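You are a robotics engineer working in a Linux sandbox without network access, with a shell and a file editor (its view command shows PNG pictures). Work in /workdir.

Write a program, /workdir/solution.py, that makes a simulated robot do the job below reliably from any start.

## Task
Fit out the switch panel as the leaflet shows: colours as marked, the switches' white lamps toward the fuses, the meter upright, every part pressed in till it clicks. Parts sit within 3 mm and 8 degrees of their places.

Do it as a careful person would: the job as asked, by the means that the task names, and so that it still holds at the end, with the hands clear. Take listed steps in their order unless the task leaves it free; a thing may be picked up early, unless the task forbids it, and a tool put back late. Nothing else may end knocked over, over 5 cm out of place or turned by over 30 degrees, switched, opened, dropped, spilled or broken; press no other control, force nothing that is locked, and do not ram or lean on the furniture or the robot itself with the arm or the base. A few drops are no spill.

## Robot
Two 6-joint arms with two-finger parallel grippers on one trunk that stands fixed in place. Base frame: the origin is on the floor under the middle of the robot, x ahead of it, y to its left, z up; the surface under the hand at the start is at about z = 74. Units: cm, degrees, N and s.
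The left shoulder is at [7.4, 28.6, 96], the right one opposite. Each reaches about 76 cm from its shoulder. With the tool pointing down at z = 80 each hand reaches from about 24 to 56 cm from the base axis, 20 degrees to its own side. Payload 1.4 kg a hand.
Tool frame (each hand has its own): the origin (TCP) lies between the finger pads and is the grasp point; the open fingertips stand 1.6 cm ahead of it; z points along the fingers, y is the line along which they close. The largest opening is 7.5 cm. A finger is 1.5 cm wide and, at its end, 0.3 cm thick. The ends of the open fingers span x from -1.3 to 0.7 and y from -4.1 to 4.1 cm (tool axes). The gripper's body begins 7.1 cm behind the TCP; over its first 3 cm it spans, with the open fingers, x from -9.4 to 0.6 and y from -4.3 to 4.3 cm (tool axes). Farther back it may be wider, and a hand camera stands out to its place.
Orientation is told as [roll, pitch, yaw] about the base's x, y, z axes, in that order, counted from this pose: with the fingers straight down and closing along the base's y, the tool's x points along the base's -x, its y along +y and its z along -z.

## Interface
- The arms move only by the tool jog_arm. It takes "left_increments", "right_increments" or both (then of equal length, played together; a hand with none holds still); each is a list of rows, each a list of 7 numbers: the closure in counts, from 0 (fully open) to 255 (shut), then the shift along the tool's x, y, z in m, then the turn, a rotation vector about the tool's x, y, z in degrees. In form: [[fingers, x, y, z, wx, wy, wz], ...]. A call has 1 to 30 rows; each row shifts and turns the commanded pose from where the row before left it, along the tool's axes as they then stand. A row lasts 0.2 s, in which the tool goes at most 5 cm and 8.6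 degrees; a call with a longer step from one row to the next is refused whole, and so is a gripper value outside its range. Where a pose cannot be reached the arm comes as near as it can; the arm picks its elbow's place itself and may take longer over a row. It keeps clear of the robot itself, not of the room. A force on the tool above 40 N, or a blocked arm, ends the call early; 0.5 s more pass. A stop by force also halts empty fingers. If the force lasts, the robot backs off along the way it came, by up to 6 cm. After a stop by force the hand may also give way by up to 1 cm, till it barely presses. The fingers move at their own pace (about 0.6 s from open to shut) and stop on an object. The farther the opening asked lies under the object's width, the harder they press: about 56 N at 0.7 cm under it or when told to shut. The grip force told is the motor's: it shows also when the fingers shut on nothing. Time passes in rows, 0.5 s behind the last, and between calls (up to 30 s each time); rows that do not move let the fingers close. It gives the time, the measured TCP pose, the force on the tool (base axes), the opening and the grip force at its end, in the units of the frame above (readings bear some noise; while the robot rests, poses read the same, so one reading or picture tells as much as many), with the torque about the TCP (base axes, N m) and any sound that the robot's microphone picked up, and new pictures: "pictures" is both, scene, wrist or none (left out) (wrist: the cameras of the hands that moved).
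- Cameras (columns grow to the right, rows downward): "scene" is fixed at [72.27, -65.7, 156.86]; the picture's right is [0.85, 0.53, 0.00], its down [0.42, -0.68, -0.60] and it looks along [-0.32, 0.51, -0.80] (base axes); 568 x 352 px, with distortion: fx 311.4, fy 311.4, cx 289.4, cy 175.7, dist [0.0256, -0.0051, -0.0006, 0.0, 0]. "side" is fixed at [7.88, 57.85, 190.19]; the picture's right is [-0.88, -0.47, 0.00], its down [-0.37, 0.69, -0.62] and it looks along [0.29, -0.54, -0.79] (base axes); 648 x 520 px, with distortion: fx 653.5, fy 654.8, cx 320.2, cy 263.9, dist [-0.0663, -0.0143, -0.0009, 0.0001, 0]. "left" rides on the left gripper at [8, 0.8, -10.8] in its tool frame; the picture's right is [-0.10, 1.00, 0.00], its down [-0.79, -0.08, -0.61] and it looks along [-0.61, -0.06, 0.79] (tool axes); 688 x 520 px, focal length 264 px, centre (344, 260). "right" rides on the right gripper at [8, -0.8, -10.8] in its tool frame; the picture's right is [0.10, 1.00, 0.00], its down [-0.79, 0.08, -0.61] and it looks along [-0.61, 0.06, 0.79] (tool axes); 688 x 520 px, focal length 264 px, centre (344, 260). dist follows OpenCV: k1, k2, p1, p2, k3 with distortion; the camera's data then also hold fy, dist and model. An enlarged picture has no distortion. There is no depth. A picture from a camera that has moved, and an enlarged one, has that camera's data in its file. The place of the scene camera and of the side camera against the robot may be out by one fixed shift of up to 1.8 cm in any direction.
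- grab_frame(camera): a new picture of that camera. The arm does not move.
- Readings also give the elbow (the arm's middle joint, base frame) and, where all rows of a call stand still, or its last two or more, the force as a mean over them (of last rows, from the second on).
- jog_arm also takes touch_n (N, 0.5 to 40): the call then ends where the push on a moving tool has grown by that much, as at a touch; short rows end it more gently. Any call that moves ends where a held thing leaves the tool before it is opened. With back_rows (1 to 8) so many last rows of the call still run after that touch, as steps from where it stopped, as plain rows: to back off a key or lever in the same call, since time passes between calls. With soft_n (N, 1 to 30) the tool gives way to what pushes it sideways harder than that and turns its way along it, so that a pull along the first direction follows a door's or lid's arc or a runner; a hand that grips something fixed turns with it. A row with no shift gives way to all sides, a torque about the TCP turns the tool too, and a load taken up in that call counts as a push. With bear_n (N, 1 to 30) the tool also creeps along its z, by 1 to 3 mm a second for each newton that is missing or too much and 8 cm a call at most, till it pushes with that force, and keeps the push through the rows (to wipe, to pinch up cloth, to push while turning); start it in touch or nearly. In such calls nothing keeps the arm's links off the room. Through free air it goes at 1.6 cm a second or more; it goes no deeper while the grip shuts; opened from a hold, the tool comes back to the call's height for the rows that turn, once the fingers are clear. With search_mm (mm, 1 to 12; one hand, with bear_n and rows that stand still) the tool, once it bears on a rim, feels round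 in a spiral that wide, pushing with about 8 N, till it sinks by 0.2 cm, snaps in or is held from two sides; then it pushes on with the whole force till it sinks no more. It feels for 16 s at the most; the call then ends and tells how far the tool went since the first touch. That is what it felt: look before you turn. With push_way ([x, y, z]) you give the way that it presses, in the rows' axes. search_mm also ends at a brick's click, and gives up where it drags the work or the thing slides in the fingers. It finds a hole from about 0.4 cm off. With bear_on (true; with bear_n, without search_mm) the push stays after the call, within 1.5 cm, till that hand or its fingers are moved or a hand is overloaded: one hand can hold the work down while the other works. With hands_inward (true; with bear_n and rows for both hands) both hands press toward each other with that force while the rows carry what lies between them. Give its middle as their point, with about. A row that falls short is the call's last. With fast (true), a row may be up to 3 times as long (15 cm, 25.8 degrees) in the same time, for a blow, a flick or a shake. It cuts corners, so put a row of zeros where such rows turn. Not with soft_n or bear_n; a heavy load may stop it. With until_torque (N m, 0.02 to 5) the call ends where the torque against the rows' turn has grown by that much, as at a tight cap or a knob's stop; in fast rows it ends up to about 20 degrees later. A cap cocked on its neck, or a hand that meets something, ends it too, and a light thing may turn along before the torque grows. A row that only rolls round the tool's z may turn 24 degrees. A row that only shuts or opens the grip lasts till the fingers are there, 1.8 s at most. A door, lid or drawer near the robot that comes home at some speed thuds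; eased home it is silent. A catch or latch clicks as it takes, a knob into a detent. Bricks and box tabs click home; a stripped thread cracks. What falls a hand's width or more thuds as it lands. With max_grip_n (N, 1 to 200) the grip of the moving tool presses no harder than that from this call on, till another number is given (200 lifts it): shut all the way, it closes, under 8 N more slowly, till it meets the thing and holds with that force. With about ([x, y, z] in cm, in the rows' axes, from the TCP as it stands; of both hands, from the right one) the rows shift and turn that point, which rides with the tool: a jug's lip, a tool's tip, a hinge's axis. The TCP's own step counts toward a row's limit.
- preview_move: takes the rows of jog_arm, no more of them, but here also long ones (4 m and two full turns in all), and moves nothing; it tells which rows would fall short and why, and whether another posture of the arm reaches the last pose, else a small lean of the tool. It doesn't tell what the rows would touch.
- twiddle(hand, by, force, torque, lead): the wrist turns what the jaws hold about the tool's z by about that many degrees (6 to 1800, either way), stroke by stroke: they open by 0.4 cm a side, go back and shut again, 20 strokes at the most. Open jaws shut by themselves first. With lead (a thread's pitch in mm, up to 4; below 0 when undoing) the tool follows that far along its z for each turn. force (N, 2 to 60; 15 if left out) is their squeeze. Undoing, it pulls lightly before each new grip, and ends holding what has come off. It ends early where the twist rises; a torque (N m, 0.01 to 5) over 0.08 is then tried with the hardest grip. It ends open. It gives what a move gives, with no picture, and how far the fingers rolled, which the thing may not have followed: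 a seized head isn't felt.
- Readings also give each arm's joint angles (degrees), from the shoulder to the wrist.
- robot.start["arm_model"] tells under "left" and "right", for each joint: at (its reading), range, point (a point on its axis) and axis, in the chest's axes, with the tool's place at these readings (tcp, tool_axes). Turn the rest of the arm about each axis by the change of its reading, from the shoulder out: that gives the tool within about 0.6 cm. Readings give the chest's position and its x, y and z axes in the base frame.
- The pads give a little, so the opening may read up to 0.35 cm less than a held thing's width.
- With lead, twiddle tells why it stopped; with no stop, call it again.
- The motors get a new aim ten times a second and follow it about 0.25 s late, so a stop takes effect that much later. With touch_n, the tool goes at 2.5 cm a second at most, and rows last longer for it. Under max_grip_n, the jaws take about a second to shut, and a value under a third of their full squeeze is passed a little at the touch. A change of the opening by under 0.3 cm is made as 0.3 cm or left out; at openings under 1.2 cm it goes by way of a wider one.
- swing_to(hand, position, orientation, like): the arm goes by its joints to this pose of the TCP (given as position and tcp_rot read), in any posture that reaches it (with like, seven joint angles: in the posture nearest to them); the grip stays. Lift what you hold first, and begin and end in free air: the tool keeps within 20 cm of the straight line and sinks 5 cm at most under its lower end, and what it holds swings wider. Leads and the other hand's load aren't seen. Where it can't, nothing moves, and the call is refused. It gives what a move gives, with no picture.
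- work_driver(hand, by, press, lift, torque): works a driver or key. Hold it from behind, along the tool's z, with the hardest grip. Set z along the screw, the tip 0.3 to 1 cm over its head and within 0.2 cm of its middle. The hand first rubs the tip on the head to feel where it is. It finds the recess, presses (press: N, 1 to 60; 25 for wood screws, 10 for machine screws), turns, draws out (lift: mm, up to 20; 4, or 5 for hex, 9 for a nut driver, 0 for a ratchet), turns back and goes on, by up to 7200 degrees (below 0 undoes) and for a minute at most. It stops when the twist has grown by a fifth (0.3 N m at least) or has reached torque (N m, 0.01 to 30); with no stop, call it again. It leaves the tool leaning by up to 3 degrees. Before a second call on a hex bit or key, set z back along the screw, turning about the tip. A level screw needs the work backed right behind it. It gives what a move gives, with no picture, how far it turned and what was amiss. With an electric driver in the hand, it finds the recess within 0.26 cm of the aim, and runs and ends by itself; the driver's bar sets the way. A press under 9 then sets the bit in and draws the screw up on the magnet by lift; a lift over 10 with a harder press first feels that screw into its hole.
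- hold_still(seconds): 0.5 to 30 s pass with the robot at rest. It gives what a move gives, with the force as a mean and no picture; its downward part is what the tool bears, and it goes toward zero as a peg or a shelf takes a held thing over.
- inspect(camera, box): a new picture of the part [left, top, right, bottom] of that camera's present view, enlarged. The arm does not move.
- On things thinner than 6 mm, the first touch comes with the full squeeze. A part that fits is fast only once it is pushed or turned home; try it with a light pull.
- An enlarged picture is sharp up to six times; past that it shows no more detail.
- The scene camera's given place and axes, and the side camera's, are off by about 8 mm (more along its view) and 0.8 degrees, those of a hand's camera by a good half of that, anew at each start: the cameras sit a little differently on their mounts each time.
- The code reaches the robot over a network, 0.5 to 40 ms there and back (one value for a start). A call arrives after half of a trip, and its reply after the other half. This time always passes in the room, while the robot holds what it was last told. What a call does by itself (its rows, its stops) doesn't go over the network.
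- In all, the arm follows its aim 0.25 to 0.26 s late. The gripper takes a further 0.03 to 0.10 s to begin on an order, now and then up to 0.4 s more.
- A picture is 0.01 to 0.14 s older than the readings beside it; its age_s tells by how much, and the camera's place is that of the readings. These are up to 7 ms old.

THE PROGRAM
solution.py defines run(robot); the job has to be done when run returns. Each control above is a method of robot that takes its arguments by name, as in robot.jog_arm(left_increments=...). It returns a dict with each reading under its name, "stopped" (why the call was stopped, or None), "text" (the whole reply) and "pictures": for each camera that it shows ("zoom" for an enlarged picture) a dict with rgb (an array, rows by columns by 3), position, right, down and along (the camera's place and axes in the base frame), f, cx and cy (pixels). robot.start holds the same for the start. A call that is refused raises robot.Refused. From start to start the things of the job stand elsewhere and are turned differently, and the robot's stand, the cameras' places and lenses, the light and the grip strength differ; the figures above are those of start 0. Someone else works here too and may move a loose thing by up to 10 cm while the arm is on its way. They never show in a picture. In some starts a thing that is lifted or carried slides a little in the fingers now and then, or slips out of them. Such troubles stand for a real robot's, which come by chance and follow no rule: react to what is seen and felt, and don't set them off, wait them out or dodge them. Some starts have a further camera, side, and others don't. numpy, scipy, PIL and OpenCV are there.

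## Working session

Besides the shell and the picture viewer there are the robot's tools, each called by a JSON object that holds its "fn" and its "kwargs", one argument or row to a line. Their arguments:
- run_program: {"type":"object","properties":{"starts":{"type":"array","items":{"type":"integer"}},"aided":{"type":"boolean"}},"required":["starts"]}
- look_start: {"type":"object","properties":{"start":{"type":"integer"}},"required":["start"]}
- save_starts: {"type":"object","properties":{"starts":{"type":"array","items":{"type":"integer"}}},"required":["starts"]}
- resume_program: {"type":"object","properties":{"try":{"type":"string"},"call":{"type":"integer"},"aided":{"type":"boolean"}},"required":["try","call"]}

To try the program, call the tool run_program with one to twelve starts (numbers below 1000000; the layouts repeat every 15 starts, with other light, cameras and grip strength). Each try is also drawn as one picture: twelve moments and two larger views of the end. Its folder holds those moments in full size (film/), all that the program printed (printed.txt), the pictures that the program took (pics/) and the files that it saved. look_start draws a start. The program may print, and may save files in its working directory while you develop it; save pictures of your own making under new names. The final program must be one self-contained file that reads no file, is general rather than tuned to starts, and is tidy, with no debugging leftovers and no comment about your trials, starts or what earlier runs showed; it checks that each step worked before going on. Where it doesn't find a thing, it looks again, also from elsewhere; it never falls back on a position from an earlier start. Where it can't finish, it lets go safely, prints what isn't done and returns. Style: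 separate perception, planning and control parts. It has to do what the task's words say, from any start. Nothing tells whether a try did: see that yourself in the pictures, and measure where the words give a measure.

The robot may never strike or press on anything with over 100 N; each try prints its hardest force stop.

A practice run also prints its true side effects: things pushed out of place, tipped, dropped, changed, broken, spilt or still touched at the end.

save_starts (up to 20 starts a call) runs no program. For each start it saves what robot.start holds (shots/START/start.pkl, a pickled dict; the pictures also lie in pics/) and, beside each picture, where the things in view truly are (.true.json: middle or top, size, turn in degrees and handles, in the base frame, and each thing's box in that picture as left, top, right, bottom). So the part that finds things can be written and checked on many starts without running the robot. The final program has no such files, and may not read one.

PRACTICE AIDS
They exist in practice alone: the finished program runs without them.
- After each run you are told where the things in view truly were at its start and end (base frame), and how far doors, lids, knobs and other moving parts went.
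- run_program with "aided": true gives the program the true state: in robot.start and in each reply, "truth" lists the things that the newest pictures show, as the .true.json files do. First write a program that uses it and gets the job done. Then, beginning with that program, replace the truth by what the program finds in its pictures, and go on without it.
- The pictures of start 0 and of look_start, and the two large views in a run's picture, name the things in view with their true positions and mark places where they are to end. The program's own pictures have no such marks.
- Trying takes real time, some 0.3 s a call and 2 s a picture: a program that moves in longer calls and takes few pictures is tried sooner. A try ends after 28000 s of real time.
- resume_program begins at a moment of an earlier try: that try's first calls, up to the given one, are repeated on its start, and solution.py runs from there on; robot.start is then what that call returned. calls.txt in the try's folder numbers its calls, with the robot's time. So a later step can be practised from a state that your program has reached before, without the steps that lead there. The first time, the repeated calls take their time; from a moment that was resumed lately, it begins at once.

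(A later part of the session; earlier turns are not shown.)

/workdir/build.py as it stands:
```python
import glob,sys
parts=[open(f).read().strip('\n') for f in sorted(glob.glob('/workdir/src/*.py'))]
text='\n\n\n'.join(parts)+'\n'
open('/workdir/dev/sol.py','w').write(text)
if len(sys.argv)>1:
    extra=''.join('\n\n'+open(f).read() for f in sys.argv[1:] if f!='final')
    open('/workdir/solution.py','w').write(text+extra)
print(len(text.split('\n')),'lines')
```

```bash
cd /workdir && cat src/j_handling.py
```

```text
# =============================================================================================
# The job: handling a part
# =============================================================================================


class Handler:
    """Picks parts up, sets them down, drags them, puts them in and presses them home."""

    def __init__(self, lookout):
        self.lookout, self.scene = lookout, lookout.scene
        self.arms, self.chains = lookout.arms, lookout.chains

    def hover(self, arm, tool, height):
        """Brings the tool to stand this high over a pose."""
        q = arm.chain.joints_for(tool)
        if joint_margin(q) < 0:
            raise Setback("a pose is out of reach")
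        self.lookout.go(arm, self.lookout.room(arm).raised(q, height))
        arm.reset_aim()

    def lift(self, arm, height):
        arm.slide_to(arm.chain.tool(self.lookout.room(arm).raised(arm.q, height)), pace=0.7)

    def sight_part(self, arm, kind, expected, again=False):
        """The pose of a loose part as the hand over it sees it. A second look need not be clear."""
        view = arm.look_at(apply(expected, kind.corners), 14).with_blinds(self.scene.blinds(without=kind))
        finding = track(kind, expected, view)
        if not finding.sure and kind.marked and expected[2, 2] < 0.9:
            reversed_finding = track(kind, expected @ turn(EZ, 180), view)
            reversed_finding.pose = reversed_finding.pose @ turn(EZ, 180)
            finding = best_of([finding, reversed_finding])
        if finding.sure:
            T = finding.pose
            return about(apply(T, kind.shape.centre), pose(align(T[:3, :3] @ expected[2, :3], EZ))) @ T
        absent = finding.support < -0.4 and finding.share < 0.4
        doubtful = finding.support < 0.1 or finding.share < 0.5
        if finding.in_sight > 0.15 and (absent if again else doubtful):
            raise Setback(f"the {kind.name} is not where it was")
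        return expected

    def glimpse_panel(self, arm, kind):
        """The panel's pose as the hand over a part's place sees it; None if it is not made out."""
        scene = self.scene
        blinds = scene.part_blinds()
        if arm.grip:
            blinds.append(moved_planes(arm.tool @ arm.grip.pose, arm.grip.kind.hull))
        around = apply(scene.panel @ kind.mouth, corners([-7, -5, 0], [7, 5, 0]))
        for look in (lambda: arm.look_at(around), arm.look):
            panel = near_panel(scene.panel, look().with_blinds(blinds))
            if panel is not None:
                scene.panel = levelled(panel)
                return panel
        return None

    def sight_panel(self, arm, kind):
        """Like glimpse_panel, but where that fails the hand leaves to seek the panel."""
        panel = self.glimpse_panel(arm, kind)
        if panel is None:
            self.lookout.seek_panel()
        return panel

    def pick(self, arm, kind, transfer):
        """Takes a part from the bench and lifts it."""
        part, grasp, fingers = transfer.start, transfer.grasp, hand_balls(transfer.opening)
        clearance = height_of(carried(part @ grasp, fingers)) + TABLE - foot_of(kind, part)
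        height = np.ptp(apply(part, kind.corners)[:, 2]) + 0.9 - clearance
        above = np.clip(0.15 - clearance, 0, 0.15) * EZ
        arm.set_opening(transfer.opening)
        self.hover(arm, part @ grasp, height)
        part = self.sight_part(arm, kind, part)
        if np.linalg.norm((apply(part @ grasp, TIP) - apply(arm.tool, TIP))[:2]) > 0.25:
            arm.slide_to(shift(height * EZ) @ part @ grasp)
        for _ in range(2):
            arm.reach(shift(above) @ part @ grasp)
            part = self.sight_part(arm, kind, part, again=True)
            miss = np.linalg.norm(apply(part @ grasp, TIP) + above - apply(arm.tool, TIP))
            if miss < 0.18:
                break
        if miss > 0.5:
            raise Setback(f"the fingers do not get round the {kind.name}")
        if kind.flat:
            arm.slide_to(shift(-np.clip(clearance, 0, 0.3) * EZ) @ part @ grasp, -1.0 * EZ)
        in_hand = inv(arm.tool) @ part
        arm.grip = Grip(kind, in_hand, transfer.width, transfer.opening)
        arm.set_opening(0, max_grip_n=kind.squeeze)
        if transfer.purpose != "fetch" and arm.opening > transfer.width + 0.3:
            arm.grip = None
            arm.set_opening(transfer.opening)
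            raise Setback(f"the jaws have caught the {kind.name} by an edge")
        arm.grip.pose = pinched(kind, in_hand, grasp, square=arm.opening < transfer.width + 0.1)
        self.scene.lost[kind] = apply(self.scene.loose.pop(kind), kind.shape.centre)
        self.lift(arm, 3)
        self.check_grip(arm)

    def check_grip(self, arm):
        """Makes sure that the hand has the part, and finds how it sits there."""
        grip, tool = arm.grip, arm.tool
        if arm.opening < 0.5 * grip.width - 0.1:
            self.scene.lost[grip.kind], arm.grip = apply(tool, TIP) * [1, 1, 0] + (TABLE + 0.6) * EZ, None
            raise Setback(f"the {grip.kind.name} is not in the hand")
        view = arm.look_at(apply(tool @ grip.pose, grip.kind.corners), 14)
        finding = held_finding(grip.kind, tool @ grip.pose, view, tool)
        if finding.sure:
            grip.pose = inv(tool) @ finding.pose

    def release(self, arm):
        """Eases off, lets the part go and lifts the hand. Gives the part's pose."""
        part, opening = arm.tool @ arm.grip.pose, max(arm.grip.opening, arm.opening + 2 * JAW_ROOM)
        height = apply(part, arm.grip.kind.corners)[:, 2].max() + 1 - apply(arm.tool, TIP)[2]
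        arm.glide([(arm.aim_for(arm.tool), 3)], shake=0, rest=1)
        arm.grip = None
        arm.set_opening(opening)
        self.lift(arm, max(height, 1.5))
        return part

    def put_down(self, arm, goal=None):
        """Sets the held part down on the table, in this pose if that can be done."""
        grip = arm.grip
        for _ in range(3):
            goal = resting_goal(self.chains, arm.chain, self.scene, grip, goal)
            if goal is None:
                raise Setback(f"there is no place for the {grip.kind.name}")
            if np.linalg.norm((grip.tools(goal) - arm.tool)[:2, 3]) < 0.8 and arm.tool[2, 3] < grip.tools(goal)[2, 3] + 3:
                break
            self.hover(arm, grip.tools(goal), 1.2)
            self.check_grip(arm)
        arm.slide_to(grip.tools(goal), -1.5 * EZ, apply(goal, grip.kind.shape.centre))
        self.scene.loose[grip.kind] = settled(grip.kind, self.release(arm))

    def free_hand(self, arm):
        """After a setback: lifts the hand clear, and sets down what it still holds."""
        if arm is self.lookout.active:
            self.lift(arm, 2.5)
        if arm.grip:
            self.check_grip(arm)
            self.put_down(arm)

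    def insert(self, arm):
        """Starts the held part into its place, and leaves it standing there."""
        scene, grip, kind = self.scene, arm.grip, arm.grip.kind

        def way_in(panel, attempt):
            ways = entries(arm.chain, scene.bodies(), grip, panel @ kind.mouth)
            if not ways:
                raise Setback(f"the {kind.name} sits badly in the hand")
            return ways[attempt % len(ways)]

        for attempt in range(4):
            tool = grip.tools(scene.panel @ kind.mouth @ way_in(scene.panel, attempt).slant)
            eye_height = (tool @ arm.chain.mount)[2, 3] - scene.panel[2, 3]
            self.hover(arm, tool, max(2.2 if kind.over else 1.0, 4.5 - eye_height))
            self.check_grip(arm)
            panel = self.sight_panel(arm, kind)
            if panel is None:
                continue
            depth = self.enter(arm, panel @ kind.mouth, way_in(panel, attempt))
            if depth > 0.35:
                self.release(arm)
                scene.fitted[kind] = kind.mouth @ shift(-depth * EZ)
                return
            self.lift(arm, 1.0)
        raise Setback(f"the {kind.name} does not find its way in")

    def enter(self, arm, mouth, way):
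        """Tries a way in with a light push, and tells how deep the part got."""
        grip, point = arm.grip, mouth[:3, 3]

        def aim(T, force):
            return arm.aim_for(grip.tools(mouth @ T), -force * EZ, point)

        def part(force):
            return inv(mouth) @ arm.pushing_tool(-force * EZ, point) @ grip.pose

        arm.reach(grip.tools(mouth @ shift(0.3 * EZ) @ way.first))
        arm.glide([(aim(shift(-0.15 * EZ) @ way.first, 1), 8), (aim(way.swept, 2), 12)], rest=8)
        place = (part(2) @ inv(way.tilt))[:3, 3] * [1, 1, 0] + 0.03 * way.way
        arm.glide([(aim(shift(place) @ way.last, 2), 12)])
        for _ in range(3 if grip.kind.flat else 0):
            offset = self.rim_offset(arm)
            if offset is None:
                break
            if abs(offset[1]) > 0.55:
                return 0
            place -= offset
            arm.glide([(aim(shift(place) @ way.last, 1), 8)], rest=8)
        return -part(2)[2, 3]

    def rim_offset(self, arm):
        """How far off its slot's middle a held fuse is seen to stand, if its body rests on the rim."""
        grip = arm.grip
        panel = self.glimpse_panel(arm, grip.kind)
        if panel is None:
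            return None
        x, y, z = apply(inv(panel @ grip.kind.mouth) @ arm.tool, grip.pose[:3, 3])
        print('   seen', np.round([x, y, z], 2))
        return np.array([x, y, 0]) if z < -0.58 and (abs(x) > 0.08 or abs(y) > 0.15) else None

    def drag(self, kind, touch):
        """Drags a part over the table with the fingertips on its top."""
        arm, part = self.arms[touch.hand], self.scene.loose[kind]
        arm.set_opening(0, max_grip_n=10)
        self.hover(arm, shift(touch.point) @ touch.stance, 1.2)
        part = self.sight_part(arm, kind, part)
        point = top_of(kind, part)
        arm.reach(shift(point + 0.3 * EZ) @ touch.stance)
        arm.slide_to(shift(point) @ touch.stance, -3 * EZ, point)
        path = point + np.linspace(0, touch.way, int(np.linalg.norm(touch.way) / 0.35) + 2)
        force = 1.5 * unit(touch.way) - 3 * EZ
        arm.glide([(arm.aim_for(shift(place) @ touch.stance, force, place), 1) for place in path], shake=0.3)
        self.scene.loose[kind] = shift((arm.tool @ inv(touch.stance))[:3, 3] * [1, 1, 0] - point * [1, 1, 0]) @ grounded(kind, part)
        self.lift(arm, 2.5)

    def press(self, kind):
        """Presses a part that stands in its place till it clicks, or with all the arm's strength."""
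        scene = self.scene
        touch = pressing_touch(self.chains, scene, kind)
        if touch is None:
            raise Setback(f"there is no way to press the {kind.name}")
        arm = self.arms[touch.hand]
        arm.set_opening(touch.opening, max_grip_n=10)
        self.hover(arm, shift(touch.point) @ touch.stance, 1.0 + kind.bite)
        panel = self.sight_panel(arm, kind)
        if panel is None:
            raise Setback("the panel is not where it was")
        point = top_of(kind, panel @ scene.fitted[kind])
        arm.reach(shift(point + (0 if kind.bite else 0.4) * EZ) @ touch.stance, tolerance=0.13, tries=7)
        try:
            if kind.bite:
                arm.set_opening(0, max_grip_n=60)
                if abs(arm.opening - np.ptp(kind.corners[:, 0])) > 0.5:
                    raise Setback(f"the jaws do not close on the {kind.name}")
                touch.stance = shift(-point) @ arm.tool
            arm.bear_down(touch, point, max(scene.fitted[kind][2, 3] - kind.seat[2, 3], 0))
        finally:
            if kind.bite:
                arm.set_opening(touch.opening)
        self.lift(arm, 2.5)
```

```bash
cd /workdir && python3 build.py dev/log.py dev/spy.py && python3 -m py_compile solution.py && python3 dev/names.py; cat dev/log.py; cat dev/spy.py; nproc
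```

```text
2731 lines
undefined []
unused []
unread attrs []
long lines 33
import pickle,time,builtins
np.set_printoptions(precision=2,suppress=True,linewidth=190)
LOG=open('log.txt','w')
def print(*a): builtins.print(*a,file=LOG,flush=True)
def pack(v): return (v.rgb,v.lens,v.camera,v.wood,v.blinds)
import traceback,re
CAP=1900;SHOTS=[];T0=time.time();CLOCK=[0];KEEP=False;CALLS=[0];WAIT=[0]
def _draw(view,shape,T,txt):
    pts,n,px,sc,f=find_edges(shape,T,view,.06);im=np.ascontiguousarray(view.rgb[:,:,::-1]);u=view.project(apply(T,pts)) if len(pts) else []
    for a,b,g in zip(u,px,f): cv2.circle(im,tuple(np.round(a*8).astype(int)),10,(0,255,0) if g and np.linalg.norm(a-b)<2 else (255,0,255),-1,cv2.LINE_AA,3)
    cv2.putText(im,txt,(3,500),0,.8,(0,255,255),2);n=len(SHOTS);SHOTS.append(txt);cv2.imwrite(f'f{n:03d}.jpg',im,[1,80]);return n
def _spy(name,viewarg,guess=None):
    f=globals()[name]
    def g(*a,**k):
        t=time.time();r=f(*a,**k);v=a[viewarg]
        if isinstance(r,Finding):
            d=twist_of(inv(a[guess])@r.pose) if guess else twist_of(inv(a[1]@r.kind.seat)@r.pose) if name[0] in 'ps' else np.r_[r.pose[2,:3],r.pose[:3,3]]
            n=_draw(v,r.kind.shape,r.pose,f'{name[:5]} {r.support:.2f} {r.share:.2f} {r.in_sight:.1f}');print(f'   f{n} {name[:5]} {r.kind.name} su{r.support:.2f} sh{r.share:.2f} in{r.in_sight:.1f}',d,'' if r.sure else 'UNSURE')
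            if KEEP or not r.sure or r.share<.8: pickle.dump((name,r.kind.name,pack(v),[x for x in a if isinstance(x,np.ndarray)]),open(f'f{n:03d}.pkl','wb'))
        elif name=='near_panel':
            n=_draw(v,PANEL,a[0] if r is None else r,'panel');print(f'   f{n} panel','UNSURE' if r is None else twist_of(inv(a[0])@r))
            if r is None: pickle.dump((name,None,pack(v),[a[0]]),open(f'f{n:03d}.pkl','wb'))
        else:
            n=len(SHOTS);SHOTS.append(0);cv2.imwrite(f'f{n:03d}.jpg',v.rgb[:,:,::-1],[1,80]);print(f'   f{n} {name} none',[k.name for k in a[0]],a[2])
            pickle.dump((name,[k.name for k in a[0]],pack(v),a[2:]),open(f'f{n:03d}.pkl','wb'))
        return r
    globals()[name]=g
_spy('track',2,1);_spy('held_finding',2,1);_spy('plugged_finding',2);_spy('stuck_finding',2);_spy('near_panel',1);_spy('recognise',1)
def stamp(): return f'[{CLOCK[0]:.0f}s c{CALLS[0]} r{time.time()-T0:.0f} p{time.process_time():.0f}]'
def _wrap(cls,name,info=lambda *a:'',after=None):
    f=getattr(cls,name)
    def g(self,*a,**k):
        if info: print(stamp(),name,info(self,*a))
        r=f(self,*a,**k)
        if after: print('   ->',after(self,r,*a))
        return r
    setattr(cls,name,g)
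class Counted:
    def __init__(s,r): s._r=r
    def __getattr__(s,n):
        f=getattr(s._r,n)
        if n in('start','Refused'): return f
        def g(**k):
            if CALLS[0]>CAP: raise KeyboardInterrupt
            r=f(**k);CALLS[0]+=1;CLOCK[0]=r.get('time',CLOCK[0])
            x=[l[:150] for l in r['text'].split('\n') if l and not l.startswith(('left_','right_','chest','time','stops so')) and 'joints allow a turn' not in l]
            if x and (n=='jog_arm' or 'snap' in r['text']): print('   TEXT',x)
            return r
        return g
def state(J):
    sc=J.scene;nm=lambda d:{k.name:v for k,v in d.items()}
    return dict(panel=sc.panel,loose=nm(sc.loose),fitted=nm(sc.fitted),lost=nm(sc.lost),others=[sc.others.get(LEAFLET),sc.others.get(WOODEN_BLOCK)],surveyed=sc.surveyed,done=[k.name for k in J.done],active=J.lookout.active and J.lookout.active.hand,
        arms={h:dict(errors=a.chain.errors,wood=a.wood,closure=a.closure,aim=a.aim,given=a.chain.given_mount,foot=a.chain.foot,grip=a.grip and (a.grip.kind.name,a.grip.pose,a.grip.width,a.grip.opening)) for h,a in J.arms.items()})
STATES={}
_att=Job.attempt
def _attempt(J,step,*a):
    STATES[CALLS[0]]=state(J);pickle.dump(STATES,open('states.pkl','wb'))
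    def logged(*a):
        try: step(*a)
        except Exception as e:
            if not isinstance(e,Setback): print('EXCEPTION',traceback.format_exc())
            raise
    print(stamp(),'STEP',step.__name__,*[getattr(x,'name',x) for x in a])
    return _att(J,logged,*a)
Job.attempt=_attempt
_wrap(Job,'carry',lambda s,k,t:f'{k.name} {t.purpose} c{t.cost:.1f} {t.hand} w{t.width:.2f} lean{tilt_of(t.start@t.grasp):.0f}>{tilt_of(t.goal@t.grasp):.0f} at{t.start[:2,3]} to{t.goal[:2,3]} tip{apply(t.grasp,TIP)}')
_wrap(Job,'fit',None,lambda s,r,k:f'RESULT {k.name} done={k in s.done} proud={s.scene.fitted[k][2,3]-k.seat[2,3] if k in s.scene.fitted else 9:.2f} panel{s.scene.panel[:2,3]} {heading(s.scene.panel[:3,0]):.1f}')
_wrap(Handler,'pick',None,lambda s,r,a,k,t:f'picked open{a.opening:.2f} vs plan {twist_of(a.grip.pose@t.grasp)}')
_wrap(Handler,'put_down');_wrap(Handler,'insert');_wrap(Handler,'drag',lambda s,k,t:f'{k.name} c{t.cost:.1f} {t.hand} {t.point} {t.way} lean{tilt_of(t.stance):.0f}')
_wrap(Handler,'enter',None,lambda s,r,a,m,w:f'enter {w.way[:2]} depth{r:.2f} rel{twist_of(inv(m)@a.tool@a.grip.pose)} lean{tilt_of(a.tool):.0f}')
_wrap(Lookout,'seek',lambda s,k,*a:f'{len(k)} {a}',lambda s,r,k,*a:f'missing {[x.name for x in k if x not in s.scene.loose]}')
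_wrap(Lookout,'seek_panel');_wrap(Lookout,'survey_furniture',after=lambda s,r:[T[:2,3] for T in s.scene.others.values()])
PUSH=[]
_pt=Arm.pushing_tool
def _pt2(s,F,p):
    r=_pt(s,F,p);PUSH.append(f'{np.linalg.norm(F):.0f}:{apply(r,TIP)[2]:.2f}');return r
Arm.pushing_tool=_pt2
_bd=Arm.bear_down
def _bd2(s,t,p,tr):
    PUSH.clear();c=s.clicks
    try: _bd(s,t,p,tr)
    finally: print(f'   press {s.hand} lean{tilt_of(t.stance):.0f} str{t.strength:.0f} top{p[2]:.2f} travel{tr:.2f} clicks{s.clicks-c}',*PUSH)
Arm.bear_down=_bd2
_re=Arm.reach
def _re2(s,T,**k):
    _re(s,T,**k);m=apply(s.tool,TIP)-apply(T,TIP)
    if np.linalg.norm(m)>.2: print('   reach miss',m)
Arm.reach=_re2
_np=near_panel;_sp=Lookout.seek_panel
def _sp2(L,*a):
    global near_panel
    def both(P,v):
        r=_np(P,v)
        if r is not None and len(L.scene.fitted)>5:
            f=find_panel(panel_with(tuple(L.scene.fitted)),View(v.rgb,v.lens,v.camera,v.wood,v.blinds[:5]));print('   findpanel',f and (round(f.share,2),f.count,twist_of(inv(r)@f.pose)))
        return r
    near_panel=both
    try: return _sp(L,*a)
    finally: near_panel=_np
Lookout.seek_panel=_sp2
_cal=calibrate;LASTCAL=[]
def calibrate(sightings,panel):
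    r=_cal(sightings,panel);LASTCAL[:]=sightings
    if len(sightings)==20: pickle.dump([(s.chain.hand,s.q,s.in_camera,s.whitening) for s in sightings]+[{s.chain.hand:(s.chain.foot,s.chain.given_mount,s.chain.fingertips,s.chain.errors) for s in sightings},r],open('sightings.pkl','wb'));print('   calib miss',np.array([s.miss(r) for s in sightings]),r[:2,3])
    return r
_run=run
def run(robot):
    try: _run(Counted(robot))
    except KeyboardInterrupt: print('CAPPED')
    finally: print(stamp(),'END')
2
```

```bash
cd /workdir && cat src/i_looking.py
```

```text
# =============================================================================================
# The job: going about and looking
# =============================================================================================

PARKED = {hand: np.array([SIDE[hand] * 35, -12, 88, 72, 0, 0]) for hand in HANDS}
BENCH = np.array([[x, y, TABLE + 0.3] for x in np.arange(24, 80, 1.5) for y in np.arange(-64, 48, 2.0)])
PANEL_SPOTS = np.array([[x, y, 0] for x in (-13.5, -8, 0, 8, 13.5) for y in (-6.8, 6.8)], float)


class Lookout:
    """Moves the arms through free air, one at a time, and keeps the scene up to date."""

    def __init__(self, robot):
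        self.arms = {}
        self.arms.update({hand: Arm(robot, hand, self.arms) for hand in HANDS})
        self.chains = [arm.chain for arm in self.arms.values()]
        self.scene = Scene()
        self.active = None

    def park(self):
        if self.active:
            self.go(self.active, PARKED[self.active.hand], settle=False)
            self.active = None

    def room(self, arm):
        load = apply(arm.grip.pose, arm.grip.kind.skin) if arm.grip else None
        return Room(arm.chain, self.scene.bodies(), arm.opening, load)

    def go(self, arm, q, settle=True):
        """Takes an arm to these joint angles, after the other has made room."""
        if self.active is not arm:
            self.park()
            self.active = arm
        route = self.room(arm).route(arm.aim + SAG, q) if joint_margin(q) >= 0 else None
        if route is None:
            raise Setback("there is no free way")
        arm.move(route, settle, step=2.5 if arm.grip else 3.8)

    def viewpoints(self, arm, points, distances, elevations, without=None):
        """Free joint angles from which the hand's camera shows these points, and the shares shown."""
        q = gazes(arm.chain, points.mean(axis=0), distances, elevations, range(0, 360, 30))
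        q = q[self.room(arm).gap(q) > 3]
        blinds = self.scene.blinds(without) if without else []
        shares = in_sight(arm.chain, q, points, blinds, arm.opening, arm.framing()).mean(axis=1)
        kept = shares >= max(0.88 * shares.max(initial=0), 0.4)
        return q[kept], shares[kept]

    def overlook(self, arm, x, y):
        """A wide view of the bench around a place, from high above and from the arm's side."""
        target = np.array([x, y, TABLE])
        way = heading(arm.chain.base[:3, 3] - target)
        q = gazes(arm.chain, target, (34, 40, 46), (50, 60, 70, 80), [way], [18])
        q = q[self.room(arm).gap(q) > 5]
        if not len(q):
            raise Setback("there is no viewpoint")
        eyes = apply(arm.chain.tool(q), arm.chain.mount[:3, 3])
        self.go(arm, q[np.argmin(np.abs(q[:, 5]) + 3 * np.linalg.norm(eyes - target - 42 * EZ, axis=1))])
        return arm.look()

    def stand_by(self):
        """Draws both arms in, and has each camera learn the bench's colour."""
        for arm in self.arms.values():
            arm.reset_aim()
            arm.move([PARKED[arm.hand]], settle=False)
        for arm in self.arms.values():
            arm.wood = wood_colour(self.overlook(arm, 45, SIDE[arm.hand] * 25).rgb)
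            self.sight_fingertips(arm)

    def seek_panel(self, within=0.0):
        """Finds the panel from high above; a known pose is kept if it holds within so many cm."""
        scene = self.scene
        first = self.active.hand if self.active else "right"
        for y, hand in ((0, first), (0, "left" if first == "right" else "right"), (-25, "right"), (25, "left")):
            view = self.overlook(self.arms[hand], 50, y)
            seen = near_panel(scene.panel, view.with_blinds(scene.part_blinds())) if scene.surveyed else None
            if seen is None:
                fit = find_panel(panel_with(tuple(scene.fitted)), view)
                seen = fit and fit.pose
            if seen is not None:
                if not within or np.abs(apply(levelled(seen), PANEL_SPOTS) - apply(scene.panel, PANEL_SPOTS)).max() > within:
                    scene.panel = levelled(seen)
                return
        raise Setback("the panel is not to be seen")

    def sight_panel(self, arm, lost):
        guess = self.scene.panel
        for anew in (lost, True):
            if anew:
                fit = find_panel(PANEL, arm.look())
                guess = fit.pose if fit else guess
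            view = arm.look_at(apply(guess, PANEL.vertices), 14)
            fit = fit_shape(PANEL, guess, [view], [4, 4, 4, 3, 3, 3],
                            (1.5, 1, 0.7, 0.4, 0.25, 0.15, 0.08, 0.06))
            if fit.share > 0.6 and fit.count > 250:
                return Sighting(arm.chain, arm.q, fit)
        return None

    def sight_fingertips(self, arm):
        for side in {-1, 1} - {np.sign(tip[1]) for tip, _ in arm.chain.fingertips}:
            tip = np.array([0.6, side * (arm.opening / 2 + 0.185), 1.58])
            ray = find_fingertip(arm.look_at(apply(arm.tool, [tip])), arm.tool, tip)
            if ray is not None:
                arm.chain.fingertips.append((tip, ray))

    def calibrate_arms(self):
        """Has each arm view the panel from many sides; again if the sightings do not agree."""
        for _ in range(3):
            self.seek_panel()
            sightings = []
            for arm in self.arms.values():
                known = []
                choices, _ = self.viewpoints(arm, apply(self.scene.panel, PANEL_SPOTS), (19, 26, 33), (42, 60, 78))
                for _ in range(14):
                    q = most_telling(arm.chain, known, choices)
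                    choices = choices[np.abs(choices - q).max(axis=1) > 1]
                    self.go(arm, q)
                    sighting = self.sight_panel(arm, lost=not known)
                    self.sight_fingertips(arm)
                    if sighting:
                        known.append(q)
                        sightings.append(sighting)
                        self.scene.panel = calibrate(sightings, self.scene.panel)
                    if len(known) == 10:
                        break
            if sum(sighting.miss(self.scene.panel) < 0.6 for sighting in sightings) >= 17:
                return
        raise Setback("the arms could not be calibrated")

    def survey_furniture(self):
        """Finds the leaflet and the wooden block."""
        scene, views = self.scene, []
        for places in (((62, 32), (62, 5), (62, -15), (66, -45)), ((45, -45), (40, -10), (40, 5), (42, 35))):
            views += [self.overlook(self.arms["left" if y > 0 else "right"], x, y) for x, y in places]
            leaflet = find_leaflet(views)
            if leaflet is not None:
                scene.others[LEAFLET] = leaflet
                wooden_block = find_wooden_block(views, scene.blinds(without=WOODEN_BLOCK))
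                if wooden_block is not None:
                    scene.others[WOODEN_BLOCK] = wooden_block
                    return
        if LEAFLET not in scene.others:
            raise Setback("the leaflet is not to be seen")

    def search_views(self, interest):
        """Wide views, one after another, each of the most that is still of interest on the bench."""
        blinds, choices = self.scene.blinds(), []
        for arm in self.arms.values():
            foot = arm.chain.base[:3, 3]
            q = np.concatenate([gazes(arm.chain, np.array([x, foot[1] + y, TABLE]), [34], (55, 75), range(0, 360, 45), [18])
                                for x in (32, 44, 56, 66) for y in range(-30, 31, 12)])
            q = q[self.room(arm).gap(q) > 4]
            q = q[::len(q) // 250 + 1]
            eyes = apply(arm.chain.tool(q), arm.chain.mount[:3, 3])
            sights = (in_sight(arm.chain, q, BENCH, blinds, arm.opening, arm.framing())
                      * ramp(np.linalg.norm(BENCH - eyes[:, None], axis=2), 60, 38))
            choices += zip([arm] * len(q), q, sights)
        while True:
            arm, q, sight = max(choices, key=lambda choice: choice[2] @ interest * (1 + 0.4 * (choice[0] is self.active)))
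            interest = interest * 0.05 ** sight
            try:
                self.go(arm, q)
                yield arm, arm.look()
            except Setback as setback:
                print(f"A viewpoint is left out: {setback}")
                yield arm, None

    def seek(self, kinds, near=None, count=14):
        """Searches the bench for these parts, first around a place where they may be."""
        scene, examined = self.scene, []
        interest = np.ones(len(BENCH)) if near is None else 1 / (1 + np.sum((BENCH - near)[:, :2] ** 2, axis=1) / 60) ** 2
        for arm, view in itertools.islice(self.search_views(interest), count):
            colours = {colour for kind in kinds if kind not in scene.loose for colour in kind.colours}
            blinds = scene.part_blinds() + scene.print_blinds()
            for colour, place, on_wood in find_blobs(view, colours, blinds) if view else ():
                missing = [kind for kind in kinds if kind not in scene.loose and colour in kind.colours]
                on_panel = ray_entry(scene.tops()[0][1], view.eye, place[None], 0.5)[0] < 1
                if (missing and np.linalg.norm(place - view.eye) < 58
                        and (near is not None and colour != "black" if on_panel else on_wood)
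                        and gap_to(scene.part_bodies(), np.r_[place, 0][None]) > 0.5
                        and sum(c == colour and np.linalg.norm(p - place) < 2 for c, p in examined) < 3):
                    examined.append((colour, place))
                    self.examine(arm, missing, place, 2)
            if all(kind in scene.loose for kind in kinds):
                return

    def examine(self, arm, kinds, place, slack):
        """Takes an enlarged picture of a place, and notes the part that lies there."""
        reach = 1.2 * max(kind.shape.radius for kind in kinds) + slack
        view = arm.look_at(place + corners([-reach, -reach, 0], [reach, reach, 1]) * [0.8, 0.8, 1])
        blinds = self.scene.blinds(without=kinds[0])
        finding = recognise(kinds, view.with_blinds(blinds), place, slack, self.scene.tops())
        if finding:
            self.scene.loose[finding.kind] = grounded(finding.kind, finding.pose)
        return finding

    def close_views(self, kind, points, elevations, count=3):
        """Gives a hand that sees these points: where it stands, and then from one new side after another."""
        arm, choices = self.active, []
        if arm:
            framing = arm.framing().with_blinds(self.scene.blinds(without=kind))
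            way = framing.eye - points.mean(axis=0)
            if (np.linalg.norm(way) < 25 and angle_between(way, EZ) < 72
                    and np.mean(framing.shows(points, 20, 0.2)) > 0.75):
                yield arm
        for arm in self.arms.values():
            q, shares = self.viewpoints(arm, points, (18, 26, 36), elevations, without=kind)
            ways = apply(arm.chain.tool(q), arm.chain.mount[:3, 3]) - points.mean(axis=0)
            costs = (np.abs(q - arm.q).max(axis=1) / 60 + np.linalg.norm(ways, axis=1) / 10 - 6 * shares
                     + 1.5 * (arm is not self.active))
            choices += zip(costs, [arm] * len(q), q, ways)
        for _ in range(count if choices else 0):
            _, arm, q, way = min(choices, key=lambda choice: choice[0])
            choices = [(cost + 3 * (angle_between(way, other) < 35), *rest, other) for cost, *rest, other in choices]
            self.go(arm, q)
            yield arm

    def follow(self, arm, kind, expected):
        """The fit of a part that lies about as expected and in good sight, or None."""
        view = arm.look_at(apply(expected, kind.corners), 14).with_blinds(self.scene.blinds())
        finding = best_of(track(kind, T, view) for T in either_way(kind, expected))
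        return finding if finding.sure and finding.in_sight > 0.6 else None

    def measure(self, kind):
        """Finds out how a loose part lies, beginning where it is expected."""
        scene = self.scene
        expected = scene.loose.pop(kind, None)
        if expected is not None:
            scene.lost[kind] = apply(expected, kind.shape.centre)
        near = scene.lost.get(kind)
        if near is not None:
            around = near + corners([-2, -2, 0], [2, 2, 0.5])
            points = around if expected is None else apply(expected, kind.skin)
            upper = points[points[:, 2] > points[:, 2].mean()]
            for arm in self.close_views(kind, upper, (55, 70, 85), count=1):
                finding = None if expected is None else self.follow(arm, kind, expected)
                if (finding is None or finding.share < 0.8) and self.examine(arm, [kind], near, 3.5):
                    return
                if finding:
                    scene.loose[kind] = grounded(kind, finding.pose)
                    return
        self.seek([kind], near)
        if kind not in scene.loose:
            raise Setback(f"the {kind.name} is not to be seen")

    def measure_fitted(self, kind):
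        """Finds out how a part stands in its place; if it does not, it counts as loose or lost."""
        scene = self.scene
        place = scene.panel @ scene.fitted[kind]
        points, stuck = apply(place, kind.skin), []
        for arm in self.close_views(kind, points[points[:, 2] > points[:, 2].max() - 0.3], (40, 55)):
            reach = kind.shape.radius + 3
            view = arm.look_at(place[:3, 3] + corners([-reach, -reach, 0.8], [reach, reach, 2]))
            panel = near_panel(scene.panel, view.with_blinds(scene.part_blinds()))
            if panel is None:
                panel = near_panel(scene.panel, arm.look().with_blinds(scene.part_blinds()))
            if panel is None:
                raise Setback("the panel is not where it was")
            scene.panel, view = levelled(panel), view.with_blinds(scene.blinds(without=kind))
            finding = plugged_finding(kind, panel, view)
            if finding.sure and stands_in(kind, inv(panel) @ finding.pose):
                scene.fitted[kind] = inv(panel) @ finding.pose
                return
            stuck += [finding, stuck_finding(kind, panel, view)]
        del scene.fitted[kind]
        scene.lost[kind] = apply(place, kind.shape.centre)
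        finding = best_of(finding for finding in stuck if finding.sure)
        if finding:
            scene.loose[kind] = finding.pose
        raise Setback(f"the {kind.name} does not stand in its place")
```

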